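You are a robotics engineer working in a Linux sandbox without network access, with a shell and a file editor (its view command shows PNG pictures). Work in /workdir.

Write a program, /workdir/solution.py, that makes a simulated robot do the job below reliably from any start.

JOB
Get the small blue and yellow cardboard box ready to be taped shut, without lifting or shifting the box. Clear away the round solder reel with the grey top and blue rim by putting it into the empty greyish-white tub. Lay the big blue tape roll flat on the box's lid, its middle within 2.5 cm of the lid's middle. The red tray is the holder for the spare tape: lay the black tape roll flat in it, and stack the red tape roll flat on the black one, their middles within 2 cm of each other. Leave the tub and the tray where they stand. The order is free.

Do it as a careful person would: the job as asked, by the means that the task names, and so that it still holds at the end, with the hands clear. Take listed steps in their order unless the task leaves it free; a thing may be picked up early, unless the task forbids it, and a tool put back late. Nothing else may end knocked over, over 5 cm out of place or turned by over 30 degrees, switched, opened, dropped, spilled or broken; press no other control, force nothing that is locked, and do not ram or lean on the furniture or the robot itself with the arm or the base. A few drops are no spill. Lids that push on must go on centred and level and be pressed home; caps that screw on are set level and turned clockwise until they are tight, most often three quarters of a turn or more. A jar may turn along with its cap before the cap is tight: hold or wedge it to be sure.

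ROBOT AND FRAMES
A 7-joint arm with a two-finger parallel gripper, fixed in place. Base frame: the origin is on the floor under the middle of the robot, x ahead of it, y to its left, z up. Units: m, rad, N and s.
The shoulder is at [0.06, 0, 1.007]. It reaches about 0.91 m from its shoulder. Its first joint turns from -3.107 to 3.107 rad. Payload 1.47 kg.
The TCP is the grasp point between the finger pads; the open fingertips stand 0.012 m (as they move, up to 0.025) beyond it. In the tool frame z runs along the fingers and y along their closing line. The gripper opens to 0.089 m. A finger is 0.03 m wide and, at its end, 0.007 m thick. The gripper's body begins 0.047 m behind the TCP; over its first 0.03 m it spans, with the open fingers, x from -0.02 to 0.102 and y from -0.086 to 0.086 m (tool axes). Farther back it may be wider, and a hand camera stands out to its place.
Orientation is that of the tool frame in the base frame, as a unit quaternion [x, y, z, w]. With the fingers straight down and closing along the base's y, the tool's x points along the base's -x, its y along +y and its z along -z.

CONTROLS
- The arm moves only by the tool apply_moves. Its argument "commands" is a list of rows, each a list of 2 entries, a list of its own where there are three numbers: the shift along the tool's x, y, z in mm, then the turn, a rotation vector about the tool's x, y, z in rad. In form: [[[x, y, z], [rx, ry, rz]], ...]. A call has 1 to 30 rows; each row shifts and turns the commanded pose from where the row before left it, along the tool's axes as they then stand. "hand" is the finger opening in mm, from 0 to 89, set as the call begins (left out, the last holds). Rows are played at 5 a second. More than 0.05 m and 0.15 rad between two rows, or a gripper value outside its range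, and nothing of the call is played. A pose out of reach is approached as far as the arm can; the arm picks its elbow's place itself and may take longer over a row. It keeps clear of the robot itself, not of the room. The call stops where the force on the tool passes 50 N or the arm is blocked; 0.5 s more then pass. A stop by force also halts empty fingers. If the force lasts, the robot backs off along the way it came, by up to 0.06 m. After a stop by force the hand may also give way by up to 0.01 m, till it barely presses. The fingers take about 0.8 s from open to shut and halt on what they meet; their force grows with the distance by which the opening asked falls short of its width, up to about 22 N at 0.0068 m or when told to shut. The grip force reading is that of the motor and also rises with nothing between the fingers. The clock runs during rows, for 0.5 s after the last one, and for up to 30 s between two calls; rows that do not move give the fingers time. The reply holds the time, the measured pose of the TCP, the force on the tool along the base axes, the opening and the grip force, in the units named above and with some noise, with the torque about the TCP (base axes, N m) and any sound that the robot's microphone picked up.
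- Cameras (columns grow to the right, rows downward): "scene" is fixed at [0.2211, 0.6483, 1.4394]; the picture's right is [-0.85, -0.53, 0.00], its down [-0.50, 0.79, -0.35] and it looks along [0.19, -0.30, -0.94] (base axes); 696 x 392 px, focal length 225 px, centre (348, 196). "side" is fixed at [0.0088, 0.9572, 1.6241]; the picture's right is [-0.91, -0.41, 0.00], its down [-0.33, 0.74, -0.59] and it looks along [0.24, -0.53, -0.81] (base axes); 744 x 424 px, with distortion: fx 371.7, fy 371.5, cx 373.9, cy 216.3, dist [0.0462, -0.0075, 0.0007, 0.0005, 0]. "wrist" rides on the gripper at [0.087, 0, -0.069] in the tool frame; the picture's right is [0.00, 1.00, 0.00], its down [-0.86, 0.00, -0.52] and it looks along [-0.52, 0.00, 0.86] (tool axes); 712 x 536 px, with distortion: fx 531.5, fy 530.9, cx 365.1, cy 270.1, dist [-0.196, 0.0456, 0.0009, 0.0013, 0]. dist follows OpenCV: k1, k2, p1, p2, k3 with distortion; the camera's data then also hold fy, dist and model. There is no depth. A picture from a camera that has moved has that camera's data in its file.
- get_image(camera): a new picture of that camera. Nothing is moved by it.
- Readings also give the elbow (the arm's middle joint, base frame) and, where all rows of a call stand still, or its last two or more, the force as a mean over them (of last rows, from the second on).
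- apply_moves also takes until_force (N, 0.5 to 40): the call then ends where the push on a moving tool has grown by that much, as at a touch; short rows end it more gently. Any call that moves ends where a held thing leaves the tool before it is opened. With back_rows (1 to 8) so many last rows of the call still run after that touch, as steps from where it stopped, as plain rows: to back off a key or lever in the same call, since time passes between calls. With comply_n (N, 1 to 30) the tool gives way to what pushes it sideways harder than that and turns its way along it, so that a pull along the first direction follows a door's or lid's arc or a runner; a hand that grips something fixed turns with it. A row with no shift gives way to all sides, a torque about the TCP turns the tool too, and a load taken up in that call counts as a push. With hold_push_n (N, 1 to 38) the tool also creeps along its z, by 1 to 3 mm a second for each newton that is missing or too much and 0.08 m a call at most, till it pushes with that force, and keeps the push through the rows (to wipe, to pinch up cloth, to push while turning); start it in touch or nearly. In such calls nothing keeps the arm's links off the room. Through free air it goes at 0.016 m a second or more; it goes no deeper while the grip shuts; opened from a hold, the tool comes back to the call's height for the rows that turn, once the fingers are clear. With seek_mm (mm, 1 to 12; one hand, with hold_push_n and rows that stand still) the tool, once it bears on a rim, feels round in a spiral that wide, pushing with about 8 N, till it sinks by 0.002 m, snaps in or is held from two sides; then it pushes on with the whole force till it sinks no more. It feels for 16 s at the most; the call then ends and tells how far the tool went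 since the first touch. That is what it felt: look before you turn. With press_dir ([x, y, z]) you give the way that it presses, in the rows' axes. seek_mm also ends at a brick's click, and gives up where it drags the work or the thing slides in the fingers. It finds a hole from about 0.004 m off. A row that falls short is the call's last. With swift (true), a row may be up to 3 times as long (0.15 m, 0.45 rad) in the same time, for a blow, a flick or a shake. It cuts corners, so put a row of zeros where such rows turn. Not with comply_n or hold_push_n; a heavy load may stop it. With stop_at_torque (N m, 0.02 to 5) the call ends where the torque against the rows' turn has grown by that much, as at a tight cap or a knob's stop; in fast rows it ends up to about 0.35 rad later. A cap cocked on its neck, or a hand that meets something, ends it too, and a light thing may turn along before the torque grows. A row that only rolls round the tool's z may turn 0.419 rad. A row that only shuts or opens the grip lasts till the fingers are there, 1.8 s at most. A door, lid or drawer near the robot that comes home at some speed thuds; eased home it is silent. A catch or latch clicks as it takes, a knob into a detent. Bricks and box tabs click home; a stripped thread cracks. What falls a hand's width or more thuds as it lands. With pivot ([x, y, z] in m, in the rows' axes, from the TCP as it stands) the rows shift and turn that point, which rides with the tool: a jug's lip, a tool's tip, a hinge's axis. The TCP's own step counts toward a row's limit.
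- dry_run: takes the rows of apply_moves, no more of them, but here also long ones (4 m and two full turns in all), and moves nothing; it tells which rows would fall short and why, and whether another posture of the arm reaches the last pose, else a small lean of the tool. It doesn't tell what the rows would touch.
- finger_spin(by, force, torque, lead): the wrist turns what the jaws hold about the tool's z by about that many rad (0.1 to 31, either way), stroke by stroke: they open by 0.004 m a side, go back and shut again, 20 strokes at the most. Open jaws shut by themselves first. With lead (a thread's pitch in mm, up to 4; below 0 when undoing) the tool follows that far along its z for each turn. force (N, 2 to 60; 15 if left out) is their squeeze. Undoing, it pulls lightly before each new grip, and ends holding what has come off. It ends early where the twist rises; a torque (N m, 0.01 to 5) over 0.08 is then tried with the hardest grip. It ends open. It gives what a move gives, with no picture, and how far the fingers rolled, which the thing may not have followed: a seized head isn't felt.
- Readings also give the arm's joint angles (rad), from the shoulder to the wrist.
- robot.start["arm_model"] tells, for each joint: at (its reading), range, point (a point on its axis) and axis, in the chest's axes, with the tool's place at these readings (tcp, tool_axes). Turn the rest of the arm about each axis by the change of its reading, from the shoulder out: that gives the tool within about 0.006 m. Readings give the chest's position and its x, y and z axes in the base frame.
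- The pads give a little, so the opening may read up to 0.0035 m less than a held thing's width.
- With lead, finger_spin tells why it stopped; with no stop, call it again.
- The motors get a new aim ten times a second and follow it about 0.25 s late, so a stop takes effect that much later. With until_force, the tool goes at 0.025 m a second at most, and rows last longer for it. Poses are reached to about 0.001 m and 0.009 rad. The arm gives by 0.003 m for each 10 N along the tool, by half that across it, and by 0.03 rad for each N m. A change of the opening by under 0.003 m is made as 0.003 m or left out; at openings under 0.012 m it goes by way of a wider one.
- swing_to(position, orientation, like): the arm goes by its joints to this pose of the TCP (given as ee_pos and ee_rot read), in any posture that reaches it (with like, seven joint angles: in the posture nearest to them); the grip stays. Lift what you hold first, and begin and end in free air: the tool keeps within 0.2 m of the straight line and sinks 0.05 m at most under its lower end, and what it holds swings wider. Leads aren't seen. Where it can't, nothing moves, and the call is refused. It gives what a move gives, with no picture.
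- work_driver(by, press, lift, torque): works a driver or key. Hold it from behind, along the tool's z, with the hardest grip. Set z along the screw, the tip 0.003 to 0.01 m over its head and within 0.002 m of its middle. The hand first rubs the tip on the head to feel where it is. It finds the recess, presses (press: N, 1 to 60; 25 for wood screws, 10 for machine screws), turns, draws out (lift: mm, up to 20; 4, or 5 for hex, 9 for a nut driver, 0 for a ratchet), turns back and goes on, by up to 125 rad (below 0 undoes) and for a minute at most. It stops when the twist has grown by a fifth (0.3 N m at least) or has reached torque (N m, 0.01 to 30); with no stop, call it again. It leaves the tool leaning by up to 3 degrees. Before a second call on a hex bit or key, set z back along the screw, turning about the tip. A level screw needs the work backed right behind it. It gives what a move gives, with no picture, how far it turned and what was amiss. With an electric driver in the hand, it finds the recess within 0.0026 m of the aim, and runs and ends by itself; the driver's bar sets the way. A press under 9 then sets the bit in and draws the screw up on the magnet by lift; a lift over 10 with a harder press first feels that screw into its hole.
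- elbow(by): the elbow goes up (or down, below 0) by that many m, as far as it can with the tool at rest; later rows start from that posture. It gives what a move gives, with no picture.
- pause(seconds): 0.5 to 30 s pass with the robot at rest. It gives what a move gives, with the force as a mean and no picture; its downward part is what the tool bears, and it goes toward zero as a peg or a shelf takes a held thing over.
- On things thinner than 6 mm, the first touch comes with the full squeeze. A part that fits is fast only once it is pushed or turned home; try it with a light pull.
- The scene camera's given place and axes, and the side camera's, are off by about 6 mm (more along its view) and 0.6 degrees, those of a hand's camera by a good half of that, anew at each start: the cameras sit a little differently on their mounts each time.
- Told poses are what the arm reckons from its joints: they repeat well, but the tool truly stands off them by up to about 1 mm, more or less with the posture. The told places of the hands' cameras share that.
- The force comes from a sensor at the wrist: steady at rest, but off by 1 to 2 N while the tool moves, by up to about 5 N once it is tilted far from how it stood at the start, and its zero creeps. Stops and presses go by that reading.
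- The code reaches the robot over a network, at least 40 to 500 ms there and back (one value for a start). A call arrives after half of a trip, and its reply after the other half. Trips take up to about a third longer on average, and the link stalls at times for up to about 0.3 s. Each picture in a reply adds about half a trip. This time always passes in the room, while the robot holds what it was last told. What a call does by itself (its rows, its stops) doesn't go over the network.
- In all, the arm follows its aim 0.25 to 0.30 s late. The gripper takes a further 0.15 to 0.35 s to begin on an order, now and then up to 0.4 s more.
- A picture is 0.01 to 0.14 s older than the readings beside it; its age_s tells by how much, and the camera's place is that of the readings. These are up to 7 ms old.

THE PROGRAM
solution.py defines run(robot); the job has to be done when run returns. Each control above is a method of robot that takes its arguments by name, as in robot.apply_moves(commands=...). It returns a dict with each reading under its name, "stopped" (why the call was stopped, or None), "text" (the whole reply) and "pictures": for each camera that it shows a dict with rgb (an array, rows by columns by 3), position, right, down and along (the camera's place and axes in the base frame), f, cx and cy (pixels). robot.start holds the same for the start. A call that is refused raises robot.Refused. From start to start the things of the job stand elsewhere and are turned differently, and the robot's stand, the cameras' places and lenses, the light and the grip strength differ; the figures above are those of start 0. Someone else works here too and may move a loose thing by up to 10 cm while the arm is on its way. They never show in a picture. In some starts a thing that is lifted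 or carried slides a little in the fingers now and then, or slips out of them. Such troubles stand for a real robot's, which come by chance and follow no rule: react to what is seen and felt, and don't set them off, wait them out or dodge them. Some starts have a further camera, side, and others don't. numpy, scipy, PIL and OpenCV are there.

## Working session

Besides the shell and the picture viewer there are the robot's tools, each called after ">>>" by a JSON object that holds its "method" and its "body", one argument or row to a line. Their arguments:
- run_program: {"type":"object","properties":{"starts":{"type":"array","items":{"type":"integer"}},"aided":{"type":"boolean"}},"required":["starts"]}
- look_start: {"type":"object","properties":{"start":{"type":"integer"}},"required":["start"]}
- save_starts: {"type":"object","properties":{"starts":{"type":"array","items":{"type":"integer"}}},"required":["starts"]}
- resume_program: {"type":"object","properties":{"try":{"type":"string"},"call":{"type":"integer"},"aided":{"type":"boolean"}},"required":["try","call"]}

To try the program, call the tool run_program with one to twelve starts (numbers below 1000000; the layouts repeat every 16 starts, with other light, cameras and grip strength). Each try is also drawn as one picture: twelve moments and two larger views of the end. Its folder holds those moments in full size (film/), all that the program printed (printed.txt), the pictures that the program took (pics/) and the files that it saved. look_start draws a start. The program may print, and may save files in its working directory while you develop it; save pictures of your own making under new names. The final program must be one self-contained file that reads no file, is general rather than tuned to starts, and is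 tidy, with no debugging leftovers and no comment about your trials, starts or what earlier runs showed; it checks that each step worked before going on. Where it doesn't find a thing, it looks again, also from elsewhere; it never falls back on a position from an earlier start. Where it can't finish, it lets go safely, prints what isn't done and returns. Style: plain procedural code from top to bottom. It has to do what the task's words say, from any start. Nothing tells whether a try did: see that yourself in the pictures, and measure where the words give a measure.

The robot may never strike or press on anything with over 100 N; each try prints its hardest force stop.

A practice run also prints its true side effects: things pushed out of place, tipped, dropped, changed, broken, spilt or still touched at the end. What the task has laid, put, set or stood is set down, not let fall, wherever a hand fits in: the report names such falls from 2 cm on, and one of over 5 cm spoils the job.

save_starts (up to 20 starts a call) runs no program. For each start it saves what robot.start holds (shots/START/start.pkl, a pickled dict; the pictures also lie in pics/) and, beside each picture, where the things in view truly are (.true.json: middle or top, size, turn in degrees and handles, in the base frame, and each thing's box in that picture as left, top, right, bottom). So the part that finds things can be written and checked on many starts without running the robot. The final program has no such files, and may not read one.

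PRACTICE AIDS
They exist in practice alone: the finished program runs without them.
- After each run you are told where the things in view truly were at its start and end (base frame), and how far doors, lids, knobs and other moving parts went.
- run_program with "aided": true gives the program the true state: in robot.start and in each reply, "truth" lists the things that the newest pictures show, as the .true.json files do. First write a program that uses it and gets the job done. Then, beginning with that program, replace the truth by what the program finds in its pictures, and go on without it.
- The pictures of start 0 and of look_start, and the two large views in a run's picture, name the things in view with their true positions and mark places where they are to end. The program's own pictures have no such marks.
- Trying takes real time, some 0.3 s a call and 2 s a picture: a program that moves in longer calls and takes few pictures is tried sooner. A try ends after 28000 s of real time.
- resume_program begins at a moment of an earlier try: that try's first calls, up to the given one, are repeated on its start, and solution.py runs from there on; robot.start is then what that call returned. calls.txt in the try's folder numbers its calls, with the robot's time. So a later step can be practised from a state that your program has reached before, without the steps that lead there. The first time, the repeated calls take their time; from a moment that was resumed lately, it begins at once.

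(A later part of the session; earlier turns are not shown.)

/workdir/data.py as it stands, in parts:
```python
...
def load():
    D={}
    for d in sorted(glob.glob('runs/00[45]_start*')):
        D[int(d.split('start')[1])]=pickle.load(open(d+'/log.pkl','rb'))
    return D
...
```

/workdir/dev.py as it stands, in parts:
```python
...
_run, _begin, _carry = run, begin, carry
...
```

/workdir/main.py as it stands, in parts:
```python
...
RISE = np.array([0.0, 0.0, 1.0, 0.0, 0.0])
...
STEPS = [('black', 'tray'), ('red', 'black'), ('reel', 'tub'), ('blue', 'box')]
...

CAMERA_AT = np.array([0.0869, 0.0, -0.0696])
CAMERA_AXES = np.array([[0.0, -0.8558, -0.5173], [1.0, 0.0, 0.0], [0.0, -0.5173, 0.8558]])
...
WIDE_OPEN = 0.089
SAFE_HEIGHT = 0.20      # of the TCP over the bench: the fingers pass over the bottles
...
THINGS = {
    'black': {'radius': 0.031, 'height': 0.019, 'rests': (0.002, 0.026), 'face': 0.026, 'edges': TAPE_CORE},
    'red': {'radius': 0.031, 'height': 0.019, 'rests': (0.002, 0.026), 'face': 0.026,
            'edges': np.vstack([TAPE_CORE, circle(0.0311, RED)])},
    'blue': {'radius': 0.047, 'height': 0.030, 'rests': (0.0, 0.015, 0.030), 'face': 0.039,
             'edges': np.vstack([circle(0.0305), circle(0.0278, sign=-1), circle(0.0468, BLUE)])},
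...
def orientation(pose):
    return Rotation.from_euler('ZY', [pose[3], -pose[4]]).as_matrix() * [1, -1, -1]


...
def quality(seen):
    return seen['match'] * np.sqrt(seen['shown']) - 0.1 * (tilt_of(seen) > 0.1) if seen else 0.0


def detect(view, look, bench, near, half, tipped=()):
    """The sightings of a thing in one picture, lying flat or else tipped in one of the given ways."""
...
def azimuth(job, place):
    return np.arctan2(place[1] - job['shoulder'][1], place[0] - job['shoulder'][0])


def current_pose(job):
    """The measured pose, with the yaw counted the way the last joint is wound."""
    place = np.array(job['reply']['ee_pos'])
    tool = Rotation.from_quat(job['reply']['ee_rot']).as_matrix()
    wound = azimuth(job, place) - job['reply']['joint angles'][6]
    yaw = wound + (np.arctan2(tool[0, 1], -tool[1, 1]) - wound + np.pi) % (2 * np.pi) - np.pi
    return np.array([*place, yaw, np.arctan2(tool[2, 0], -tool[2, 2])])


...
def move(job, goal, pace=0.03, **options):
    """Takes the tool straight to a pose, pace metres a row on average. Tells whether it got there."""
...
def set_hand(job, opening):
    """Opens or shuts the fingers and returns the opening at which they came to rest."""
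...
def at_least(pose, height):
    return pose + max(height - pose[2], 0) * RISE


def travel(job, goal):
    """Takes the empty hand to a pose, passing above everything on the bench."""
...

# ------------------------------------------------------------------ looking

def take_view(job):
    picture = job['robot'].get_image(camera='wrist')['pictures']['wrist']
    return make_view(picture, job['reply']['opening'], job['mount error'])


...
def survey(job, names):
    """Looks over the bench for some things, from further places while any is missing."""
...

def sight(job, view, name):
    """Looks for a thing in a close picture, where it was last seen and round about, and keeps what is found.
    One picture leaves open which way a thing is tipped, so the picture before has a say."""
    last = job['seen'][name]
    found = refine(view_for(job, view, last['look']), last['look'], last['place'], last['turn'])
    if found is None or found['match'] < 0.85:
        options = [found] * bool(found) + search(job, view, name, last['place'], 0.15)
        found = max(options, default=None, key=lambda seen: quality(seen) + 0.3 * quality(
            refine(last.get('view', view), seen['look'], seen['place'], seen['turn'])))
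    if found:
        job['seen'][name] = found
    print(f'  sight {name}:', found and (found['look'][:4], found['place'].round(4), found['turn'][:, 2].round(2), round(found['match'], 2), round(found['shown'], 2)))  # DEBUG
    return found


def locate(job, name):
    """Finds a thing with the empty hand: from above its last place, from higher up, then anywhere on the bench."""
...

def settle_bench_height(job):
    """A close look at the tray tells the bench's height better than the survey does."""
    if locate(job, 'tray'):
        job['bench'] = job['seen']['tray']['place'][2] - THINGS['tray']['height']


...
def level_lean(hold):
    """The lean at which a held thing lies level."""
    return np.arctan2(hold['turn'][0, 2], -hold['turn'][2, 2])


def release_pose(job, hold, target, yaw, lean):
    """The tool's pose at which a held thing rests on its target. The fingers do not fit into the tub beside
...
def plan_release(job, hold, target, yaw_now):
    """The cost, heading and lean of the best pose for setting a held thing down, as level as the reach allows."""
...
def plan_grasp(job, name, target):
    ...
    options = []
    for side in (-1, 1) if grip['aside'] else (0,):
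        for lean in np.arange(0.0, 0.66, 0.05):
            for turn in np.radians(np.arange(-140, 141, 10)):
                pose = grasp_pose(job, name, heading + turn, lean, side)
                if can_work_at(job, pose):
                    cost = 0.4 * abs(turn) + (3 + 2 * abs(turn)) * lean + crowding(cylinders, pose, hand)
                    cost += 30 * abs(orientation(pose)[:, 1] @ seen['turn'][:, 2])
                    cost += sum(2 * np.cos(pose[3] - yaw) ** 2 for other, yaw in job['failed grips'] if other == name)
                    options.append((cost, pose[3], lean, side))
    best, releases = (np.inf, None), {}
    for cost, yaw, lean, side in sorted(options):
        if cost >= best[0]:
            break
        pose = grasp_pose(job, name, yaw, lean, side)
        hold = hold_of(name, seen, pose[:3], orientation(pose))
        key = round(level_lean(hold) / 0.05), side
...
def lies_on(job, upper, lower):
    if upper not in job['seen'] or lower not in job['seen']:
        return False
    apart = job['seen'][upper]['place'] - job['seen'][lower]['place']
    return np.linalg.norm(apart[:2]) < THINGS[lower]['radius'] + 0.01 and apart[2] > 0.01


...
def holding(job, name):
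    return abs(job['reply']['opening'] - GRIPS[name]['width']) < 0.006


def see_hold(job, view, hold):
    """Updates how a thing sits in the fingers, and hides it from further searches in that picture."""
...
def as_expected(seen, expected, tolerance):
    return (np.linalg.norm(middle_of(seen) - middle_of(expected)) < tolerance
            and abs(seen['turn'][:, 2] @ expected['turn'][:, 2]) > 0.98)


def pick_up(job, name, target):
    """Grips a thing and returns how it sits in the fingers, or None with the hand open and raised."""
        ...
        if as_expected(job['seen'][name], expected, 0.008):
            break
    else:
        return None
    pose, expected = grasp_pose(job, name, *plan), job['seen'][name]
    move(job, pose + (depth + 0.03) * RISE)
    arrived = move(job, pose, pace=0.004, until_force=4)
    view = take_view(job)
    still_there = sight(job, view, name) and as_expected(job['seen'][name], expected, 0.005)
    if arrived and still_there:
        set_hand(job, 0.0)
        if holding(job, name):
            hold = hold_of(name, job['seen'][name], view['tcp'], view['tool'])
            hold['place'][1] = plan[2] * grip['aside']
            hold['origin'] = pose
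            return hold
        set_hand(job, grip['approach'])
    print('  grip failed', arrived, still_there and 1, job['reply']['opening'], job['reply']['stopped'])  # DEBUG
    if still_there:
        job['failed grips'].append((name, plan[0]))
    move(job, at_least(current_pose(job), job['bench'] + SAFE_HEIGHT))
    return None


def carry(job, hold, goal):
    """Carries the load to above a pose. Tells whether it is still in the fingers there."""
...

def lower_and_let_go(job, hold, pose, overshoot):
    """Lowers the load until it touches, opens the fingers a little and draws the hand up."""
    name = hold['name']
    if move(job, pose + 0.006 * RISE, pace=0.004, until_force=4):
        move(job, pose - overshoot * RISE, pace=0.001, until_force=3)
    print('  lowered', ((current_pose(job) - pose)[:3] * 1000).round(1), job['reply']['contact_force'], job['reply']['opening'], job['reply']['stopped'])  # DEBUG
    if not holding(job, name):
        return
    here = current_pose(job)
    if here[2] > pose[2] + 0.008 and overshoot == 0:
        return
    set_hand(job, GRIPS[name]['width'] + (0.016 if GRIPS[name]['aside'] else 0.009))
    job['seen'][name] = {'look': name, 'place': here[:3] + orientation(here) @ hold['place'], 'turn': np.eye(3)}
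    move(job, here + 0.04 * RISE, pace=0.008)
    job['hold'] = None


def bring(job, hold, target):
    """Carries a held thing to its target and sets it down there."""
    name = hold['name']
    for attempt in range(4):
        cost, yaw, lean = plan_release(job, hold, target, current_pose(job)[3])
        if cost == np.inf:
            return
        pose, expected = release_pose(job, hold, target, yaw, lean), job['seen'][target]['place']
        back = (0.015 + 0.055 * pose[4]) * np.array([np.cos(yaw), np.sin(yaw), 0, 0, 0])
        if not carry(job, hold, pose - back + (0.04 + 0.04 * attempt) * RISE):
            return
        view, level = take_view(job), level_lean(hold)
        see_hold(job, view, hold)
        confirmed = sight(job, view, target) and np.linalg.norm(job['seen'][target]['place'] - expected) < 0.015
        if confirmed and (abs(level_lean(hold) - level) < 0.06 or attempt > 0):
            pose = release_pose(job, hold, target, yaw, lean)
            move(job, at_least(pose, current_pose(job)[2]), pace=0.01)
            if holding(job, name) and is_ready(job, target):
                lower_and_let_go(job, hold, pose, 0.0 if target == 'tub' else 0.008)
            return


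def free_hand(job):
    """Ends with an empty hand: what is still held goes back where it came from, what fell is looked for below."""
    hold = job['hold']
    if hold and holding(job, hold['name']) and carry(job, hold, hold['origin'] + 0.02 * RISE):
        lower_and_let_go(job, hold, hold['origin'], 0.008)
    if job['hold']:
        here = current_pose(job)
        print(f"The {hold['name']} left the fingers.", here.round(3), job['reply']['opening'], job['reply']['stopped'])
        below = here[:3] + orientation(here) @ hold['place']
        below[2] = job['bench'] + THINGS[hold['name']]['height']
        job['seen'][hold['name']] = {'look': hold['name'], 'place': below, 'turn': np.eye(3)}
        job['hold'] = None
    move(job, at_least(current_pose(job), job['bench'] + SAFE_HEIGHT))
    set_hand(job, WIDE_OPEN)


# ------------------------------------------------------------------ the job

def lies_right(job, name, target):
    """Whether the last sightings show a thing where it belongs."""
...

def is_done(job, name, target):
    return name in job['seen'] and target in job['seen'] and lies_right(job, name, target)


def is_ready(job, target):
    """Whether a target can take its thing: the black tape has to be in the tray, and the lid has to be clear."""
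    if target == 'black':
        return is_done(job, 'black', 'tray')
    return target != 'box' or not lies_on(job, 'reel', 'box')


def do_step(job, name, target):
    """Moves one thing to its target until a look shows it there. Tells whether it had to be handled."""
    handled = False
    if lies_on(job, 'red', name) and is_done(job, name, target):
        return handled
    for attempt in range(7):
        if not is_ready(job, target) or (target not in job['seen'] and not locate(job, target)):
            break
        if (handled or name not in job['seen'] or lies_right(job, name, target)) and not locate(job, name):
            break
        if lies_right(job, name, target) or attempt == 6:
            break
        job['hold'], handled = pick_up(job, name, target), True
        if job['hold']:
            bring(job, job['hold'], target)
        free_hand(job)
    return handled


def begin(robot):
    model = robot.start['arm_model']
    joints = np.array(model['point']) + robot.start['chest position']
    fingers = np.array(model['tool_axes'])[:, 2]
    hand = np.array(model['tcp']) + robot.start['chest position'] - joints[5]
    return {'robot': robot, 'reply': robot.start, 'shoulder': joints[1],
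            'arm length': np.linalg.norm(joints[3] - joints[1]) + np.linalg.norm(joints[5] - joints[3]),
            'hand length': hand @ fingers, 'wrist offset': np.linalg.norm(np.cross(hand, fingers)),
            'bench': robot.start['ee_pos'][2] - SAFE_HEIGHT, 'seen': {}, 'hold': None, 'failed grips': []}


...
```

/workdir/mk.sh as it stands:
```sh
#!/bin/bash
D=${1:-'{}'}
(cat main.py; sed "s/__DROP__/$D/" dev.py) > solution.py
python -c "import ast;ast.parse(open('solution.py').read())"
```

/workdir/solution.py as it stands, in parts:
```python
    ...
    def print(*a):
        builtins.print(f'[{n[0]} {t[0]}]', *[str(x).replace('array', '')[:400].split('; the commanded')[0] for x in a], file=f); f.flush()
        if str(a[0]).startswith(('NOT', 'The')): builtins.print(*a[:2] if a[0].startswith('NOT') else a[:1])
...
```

```bash
cd /workdir && python - <<'E'
s=open('main.py').read()
def rep(old,new):
    global s
    assert s.count(old)==1,old
    s=s.replace(old,new)
def block(start,end,new):
    global s
    a=s.index(start); b=s.index(end,a) if end else len(s)
    s=s[:a]+new+s[b:]
rep("""with the yaw counted the way the last joint is wound.""","""with the yaw counted the way the wrist is wound.""")
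rep("wound = azimuth(job, place) - job['reply']['joint angles'][6]","wound = azimuth(job, place) - job['reply']['joint angles'][4] - job['reply']['joint angles'][6]")
rep("""# ------------------------------------------------------------------ looking
""",'''def restore_posture(job):
    """Swings the arm, high over the bench, back into its first posture if the wrist has turned over."""
    start, joints = job['robot'].start, job['reply']['joint angles']
    if abs(joints[4] - start['joint angles'][4]) > 1.9:
        place = np.array([*start['ee_pos'][:2], job['bench'] + 2 * SAFE_HEIGHT])
        if travel(job, np.array([*place, azimuth(job, place), 0.0])):
            job['reply'] = job['robot'].swing_to(position=place.tolist(), orientation=list(start['ee_rot']),
                                                 like=list(start['joint angles']))
    print('  posture', joints, job['reply']['joint angles'])  # DEBUG


# ------------------------------------------------------------------ looking
''')
rep('''def settle_bench_height(job):''','''def update_neighbours(job, name):
    """A falling thing may have pushed others: the picture that showed it tells where they are now."""
    seen = job['seen'][name]
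    for other, last in job['seen'].items():
        if other != name and np.linalg.norm((last['place'] - seen['place'])[:2]) < 0.2:
            found = max(detect(seen['view'], last['look'], job['bench'], last['place'], 0.06), key=quality, default=None)
            if quality(found) > 0.75:
                job['seen'][other] = found


def settle_bench_height(job):''')
rep("""    still_there = sight(job, view, name) and as_expected(job['seen'][name], expected, 0.005)
""","""    sight(job, view, name)
    still_there = as_expected(job['seen'][name], expected, 0.005)
""")
rep("""    if still_there:
        job['failed grips'].append((name, plan[0]))
""","""    if still_there:
        job['failed grips'].append((pose[:2], pose[3]))
""")
rep("""cost += sum(2 * np.cos(pose[3] - yaw) ** 2 for other, yaw in job['failed grips'] if other == name)""",
    """cost += sum(3 * np.cos(pose[3] - yaw) ** 2 for spot, yaw in job['failed grips']
                                if np.linalg.norm(spot - pose[:2]) < 0.02 + 2 * grip['aside'])""")
block("def bring(","# ------------------------------------------------------------------ the job",'''def bring(job, hold, target):
    """Carries a held thing to its target, looks at both from just above, and sets it down."""
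    height = 0.04
    for attempt in range(4):
        cost, yaw, lean = plan_release(job, hold, target, current_pose(job)[3])
        expected, level = job['seen'][target], level_lean(hold)
        back = (0.015 + 0.055 * lean) * np.array([np.cos(yaw), np.sin(yaw), 0, 0, 0])
        if cost == np.inf or not carry(job, hold, release_pose(job, hold, target, yaw, lean) - back + height * RISE):
            return
        view = take_view(job)
        see_hold(job, view, hold)
        if not sight(job, view, target):
            height += 0.04
        elif as_expected(job['seen'][target], expected, 0.015) and (abs(level_lean(hold) - level) < 0.06 or attempt):
            pose = release_pose(job, hold, target, yaw, lean)
            move(job, at_least(pose, current_pose(job)[2]), pace=0.01)
            if holding(job, hold['name']) and is_ready(job, target):
                lower_and_let_go(job, hold, pose, 0.0 if target == 'tub' else 0.008)
            return


def free_hand(job):
    """Ends with an empty hand: what is still held goes back where it came from, what fell is looked for below."""
    hold = job['hold']
    if hold and holding(job, hold['name']) and carry(job, hold, hold['origin'] + 0.02 * RISE):
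        lower_and_let_go(job, hold, hold['origin'], 0.008)
    if job['hold']:
        print(f"The {NAMES[hold['name']]} slipped out of the fingers.")
        print('  at', current_pose(job).round(3), job['reply']['opening'])  # DEBUG
        note_let_go(job, hold, job['bench'] + THINGS[hold['name']]['height'])
        job['fallen'].add(hold['name'])
    move(job, at_least(current_pose(job), job['bench'] + SAFE_HEIGHT))
    set_hand(job, WIDE_OPEN)
    restore_posture(job)


''')
rep("""    job['seen'][name] = {'look': name, 'place': here[:3] + orientation(here) @ hold['place'], 'turn': np.eye(3)}
    move(job, here + 0.04 * RISE, pace=0.008)
    job['hold'] = None
""","""    note_let_go(job, hold, np.inf)
    job['fallen'].discard(name)
    move(job, here + 0.04 * RISE, pace=0.008)
""")
rep('''def lower_and_let_go(''','''def note_let_go(job, hold, highest):
    """Notes where to look for a thing that has left the hand."""
    here = current_pose(job)
    place = np.minimum(here[:3] + orientation(here) @ hold['place'], [np.inf, np.inf, highest])
    job['seen'][hold['name']] = {'look': hold['name'], 'place': place, 'turn': np.eye(3)}
    job['hold'] = None


def lower_and_let_go(''')
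block("def is_done(",None,'''def is_done(job, name, target):
    return 'view' in job['seen'].get(name, {}) and target in job['seen'] and lies_right(job, name, target)


def is_ready(job, target):
    """Whether a target can take its thing: the black tape has to be in the tray, and the lid has to be clear."""
    if target == 'black':
        return is_done(job, 'black', 'tray')
    return target != 'box' or not lies_on(job, 'reel', 'box')


def do_step(job, name, target):
    """Moves one thing to its target until a look shows it there. Tells whether it had to be handled."""
    handled = False
    if name == 'black' and is_done(job, 'red', name):
        return handled
    for tries_left in range(5, -1, -1):
        if not is_ready(job, target) or (target not in job['seen'] and not locate(job, target)):
            break
        if handled or 'view' not in job['seen'].get(name, {}) or lies_right(job, name, target):
            if not locate(job, name):
                break
        if name in job['fallen']:
            update_neighbours(job, name)
        to_set_anew = name in job['fallen'] and target in ('black', 'box')
        if (is_done(job, name, target) and not to_set_anew) or not tries_left:
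            break
        job['hold'], handled = pick_up(job, name, target), True
        if job['hold']:
            bring(job, job['hold'], target)
        free_hand(job)
    return handled


def do_job(job):
    """Goes through the steps until a whole round finds nothing left to handle."""
    survey(job, [name for name in THINGS if not name.endswith(' reel')])
    print('mount', job['mount error'].round(4), 'bench', round(job['bench'], 4), {k: v['place'].round(3).tolist() for k, v in job['seen'].items()})  # DEBUG
    settle_bench_height(job)
    for _ in range(3):
        if not any([do_step(job, name, target) for name, target in STEPS]):
            break


def begin(robot):
    model = robot.start['arm_model']
    joints = np.array(model['point']) + robot.start['chest position']
    fingers = np.array(model['tool_axes'])[:, 2]
    hand = np.array(model['tcp']) + robot.start['chest position'] - joints[5]
    return {'robot': robot, 'reply': robot.start, 'shoulder': joints[1],
            'arm length': np.linalg.norm(joints[3] - joints[1]) + np.linalg.norm(joints[5] - joints[3]),
            'hand length': hand @ fingers, 'wrist offset': np.linalg.norm(np.cross(hand, fingers)),
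            'bench': robot.start['ee_pos'][2] - SAFE_HEIGHT,
            'seen': {}, 'hold': None, 'fallen': set(), 'failed grips': []}


def run(robot):
    job = begin(robot)
    for work in (do_job, free_hand):
        try:
            work(job)
        except robot.Refused as refusal:
            print('The robot refused a call:', refusal)
    for name, target in STEPS:
        print('Done:' if is_done(job, name, target) else 'NOT done:', NAMES[name], PLACES[target])
''')
block("WORDS = ","CAMERA_AT",'''NAMES = {'black': 'black tape', 'red': 'red tape', 'reel': 'solder reel', 'blue': 'blue roll'}
PLACES = {'tray': 'into the tray', 'black': 'onto the black tape', 'tub': 'into the tub', 'box': 'onto the box'}

''')
open('main.py','w').write(s)
E
./mk.sh; cat >> solution.py <<'E'

_do_job = do_job
def do_job(job):
    job['bench'] = 0.72
    for p in ([0.5, 0.33, 1.0, 0.7, 0.0], [0.44, 0.33, 0.92, 2.45, 0.6], [0.39, 0.38, 0.92, 0.85, 0.6], [0.3, 0.3, 0.92, 0.85, 0.7], [0.3, 0.3, 0.92, -0.6, 0.7], [0.39, 0.38, 0.92, -0.6, 0.3], [0.39, 0.38, 0.92, 0.85, 0.0]):
        print(move(job, np.array(p)), job['reply']['joint angles'], current_pose(job).round(2))
    restore_posture(job)
    print(current_pose(job), job['reply']['text'])
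    print(travel(job, np.array([0.1, 0.8, 0.92, 1.5, 0.4])), job['reply']['joint angles'])
E
```

```text
(no output)
```

>>> {"method": "run_program", "body": {
  "starts": [52],
  "aided": true
}}

```text
start 52: the program ran to its end; ended at 36 s after 11 calls; force stops 0; side effects: none; picture: runs/011_start52/film.png
truly, at the start (base frame, m): solder reel middle [0.354, 0.566, 0.762], turned 135.0 degrees; white parts tub middle [0.071, 0.808, 0.75], turned 61.0 degrees; blue tape roll middle [0.088, 0.652, 0.735], turned -33.0 degrees; flux paste box middle [0.354, 0.566, 0.735], turned 135.0 degrees; insulating tape middle [0.614, 0.461, 0.729], turned 128.0 degrees; red parts tray top [0.397, 0.385, 0.724], turned -148.0 degrees; insulating tape middle [0.558, 0.226, 0.729], turned 88.0 degrees; lid middle [0.566, 0.544, 0.863], turned -45.0 degrees; red parts tray middle [0.397, 0.385, 0.729], turned -148.0 degrees; lid middle [0.516, 0.594, 0.863], turned -45.0 degrees; distilled water bottle middle [0.566, 0.544, 0.794], turned -45.0 degrees; alcohol bottle middle [0.516, 0.594, 0.794], turned -45.0 degrees
truly, at the end (base frame, m): solder reel middle [0.354, 0.566, 0.762], turned 135.0 degrees; white parts tub middle [0.071, 0.808, 0.75], turned 61.0 degrees; blue tape roll middle [0.088, 0.652, 0.735], turned -33.0 degrees; flux paste box middle [0.354, 0.566, 0.735], turned 135.0 degrees; insulating tape middle [0.614, 0.461, 0.729], turned 128.0 degrees; red parts tray top [0.397, 0.385, 0.724], turned -148.0 degrees; insulating tape middle [0.558, 0.226, 0.729], turned 88.0 degrees; yellow power board middle [0.329, 0.856, 0.736], turned 143.0 degrees; board scrubbing brush middle [0.316, 0.747, 0.728], turned 135.0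 degrees; scorched short fuse middle [0.351, 0.786, 0.725], turned 143.0 degrees; open tin of tip tinner middle [0.095, 1.071, 0.726], turned 135.0 degrees; cellulose tip sponge middle [0.187, 1.099, 0.731]; dusting brush middle [0.384, 0.958, 0.746], turned -93.0 degrees; steel sponge dish middle [0.187, 1.1, 0.728], turned 135.0 degrees; soldering iron middle [0.083, 1.15, 0.765], turned -135.0 degrees; iron stand middle [0.078, 1.146, 0.752], turned 135.0 degrees
NOT done: black tape
NOT done: red tape
NOT done: solder reel
NOT done: blue roll
```

```bash
cd /workdir && cut -c1-200 runs/011_start52/dbg.txt | head -24
```

```text
[1 6.4] True [0.717, 0.257, -0.082, 1.623, 0.017, 1.265, -0.066] [ 0.5   0.33  1.    0.7  -0.  ]
[2 11.5] True [0.501, 0.328, -0.026, 1.81, 0.578, 1.319, -2.217] [0.44 0.33 0.92 2.45 0.61]
[3 16.0] True [0.456, -0.084, 0.426, 2.559, 0.138, 0.056, -0.096] [0.39 0.38 0.92 0.85 0.61]
[4 17.6] True [0.824, -0.511, 0.244, 3.0, 0.506, -0.058, -0.281] [0.3  0.3  0.92 0.85 0.71]
[5 23.2] True [0.49, -0.124, 0.742, 2.377, -0.656, 1.15, 2.183] [ 0.3   0.3   0.92 -0.6   0.7 ]
[6 24.9] True [0.384, 0.204, 0.627, 1.99, -0.489, 1.054, 1.868] [ 0.39  0.38  0.92 -0.6   0.3 ]
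[7 29.1] True [0.164, 0.199, 0.73, 1.993, -0.154, 1.0, 0.117] [0.39 0.38 0.92 0.85 0.  ]
[7 29.1]   posture [0.164, 0.199, 0.73, 1.993, -0.154, 1.0, 0.117] [0.164, 0.199, 0.73, 1.993, -0.154, 1.0, 0.117]
[7 29.1] [0.3895     0.3793     0.9208     0.85127411 0.0034723 ] t: 29.1
ee_pos: [0.3895, 0.3793, 0.9208]
ee_rot: [0.911, 0.413, 0.001, -0.002]
contact_force: [0.2, 0.0, 0.0]
ft_torque: [0.0, 0.03, 0.01]
opening: 0.0887
grip_force: 0.0
joint angles: [0.164, 0.199, 0.73, 1.993, -0.154, 1.0, 0.117]
elbow: [0.1491, 0.0501, 1.286]
joints allow a turn about the tool's z of: [2.967, -3.665]
chest position: [0.0001, -0.0001, 1.0071]
chest axes: [[1.0, 0.0, 0.0], [0.0,
[9 34.3] True [1.333, 1.169, 0.642, 0.588, -0.66, 1.098, 0.195]
[11 36.0]   posture [1.333, 1.168, 0.642, 0.592, -0.66, 1.096, 0.195] [1.333, 1.168, 0.642, 0.592, -0.66, 1.096, 0.195]
[11 36.0] NOT done: black tape into the tray
[11 36.0] NOT done: red tape onto the black tape
```

```bash
cd /workdir && ./mk.sh; python - <<'E' >> solution.py
import pickle
d=pickle.load(open('/workdir/shots/4/start.pkl','rb')); d={k:d[k] for k in ('arm_model','chest position','ee_pos','ee_rot','joint angles')}
import numpy as np
def c(x): return {k:c(v) for k,v in x.items()} if isinstance(x,dict) else (x.tolist() if isinstance(x,np.ndarray) else x)
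print('S0 =',c(d))
print('''
def run(robot):
    import builtins
    class P:
        start = dict(robot.start, **S0); Refused = robot.Refused
        def __getattr__(s, k): return getattr(robot, k)
    job = _begin(P()); job['reply'] = robot.start; job['bench'] = 0.72
    print(job['reply']['joint angles'], current_pose(job).round(2))
    restore_posture(job)
    print(current_pose(job).round(2))
    print(travel(job, np.array([0.1, 0.8, 0.92, 1.5, 0.4])), job['reply']['joint angles'])
''')
E
```

```text
(no output)
```

>>> {"method": "resume_program", "body": {
  "try": "009_start52",
  "call": 122,
  "aided": true
}}

```text
start 52: the program ran to its end; ended at 204 s after 5 calls; force stops 0; side effects: reject tray was pushed out of place; picture: runs/012_start52/film.png
truly, at the start (base frame, m): solder reel middle [0.354, 0.566, 0.762], turned 135.0 degrees; white parts tub middle [0.071, 0.808, 0.75], turned 61.0 degrees; blue tape roll middle [0.088, 0.652, 0.735], turned -33.0 degrees; flux paste box middle [0.354, 0.566, 0.735], turned 135.0 degrees; insulating tape middle [0.614, 0.461, 0.729], turned 128.0 degrees; red parts tray top [0.397, 0.385, 0.724], turned -148.0 degrees; insulating tape middle [0.558, 0.226, 0.729], turned 88.0 degrees; lid middle [0.566, 0.544, 0.863], turned -45.0 degrees; red parts tray middle [0.397, 0.385, 0.729], turned -148.0 degrees; lid middle [0.516, 0.594, 0.863], turned -45.0 degrees; distilled water bottle middle [0.566, 0.544, 0.794], turned -45.0 degrees; alcohol bottle middle [0.516, 0.594, 0.794], turned -45.0 degrees
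truly, at the end (base frame, m): solder reel middle [0.308, 0.598, 0.749], turned 86.0 degrees; white parts tub middle [0.071, 0.808, 0.75], turned 61.0 degrees; blue tape roll middle [0.088, 0.652, 0.735], turned -33.0 degrees; flux paste box middle [0.355, 0.564, 0.735], turned 136.0 degrees; insulating tape middle [0.39, 0.383, 0.733], turned 50.0 degrees; red parts tray top [0.383, 0.407, 0.724], turned 138.0 degrees; insulating tape middle [0.391, 0.382, 0.752], turned 27.0 degrees; board scrubbing brush middle [0.316, 0.747, 0.728], turned 135.0 degrees; scorched short fuse middle [0.351, 0.786, 0.725], turned 143.0 degrees; lid middle [0.516, 0.594, 0.863], turned -45.0 degrees; glass dish middle [0.458, 0.648, 0.737], turned 135.0 degrees; red parts tray middle [0.383, 0.407, 0.729], turned 138.0 degrees; yellow power board middle [0.329, 0.856, 0.736], turned 143.0 degrees; alcohol bottle middle [0.516, 0.594, 0.794], turned -45.0 degrees; lid middle [0.566, 0.544, 0.863], turned -45.0 degrees
[0.771, 0.916, 0.923, 1.087, 2.243, -1.03, -2.651] [0.31 0.58 0.92 1.15 0.44]
  posture [0.771, 0.916, 0.923, 1.087, 2.243, -1.03, -2.651] [0.489, 0.457, 0.239, 1.018, 3.033, -1.66, -3.06]
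[0.42 0.25 1.11 0.61 0.02]
False [1.278, 1.108, 0.979, 0.44, 2.169, -1.477, -2.77]
```

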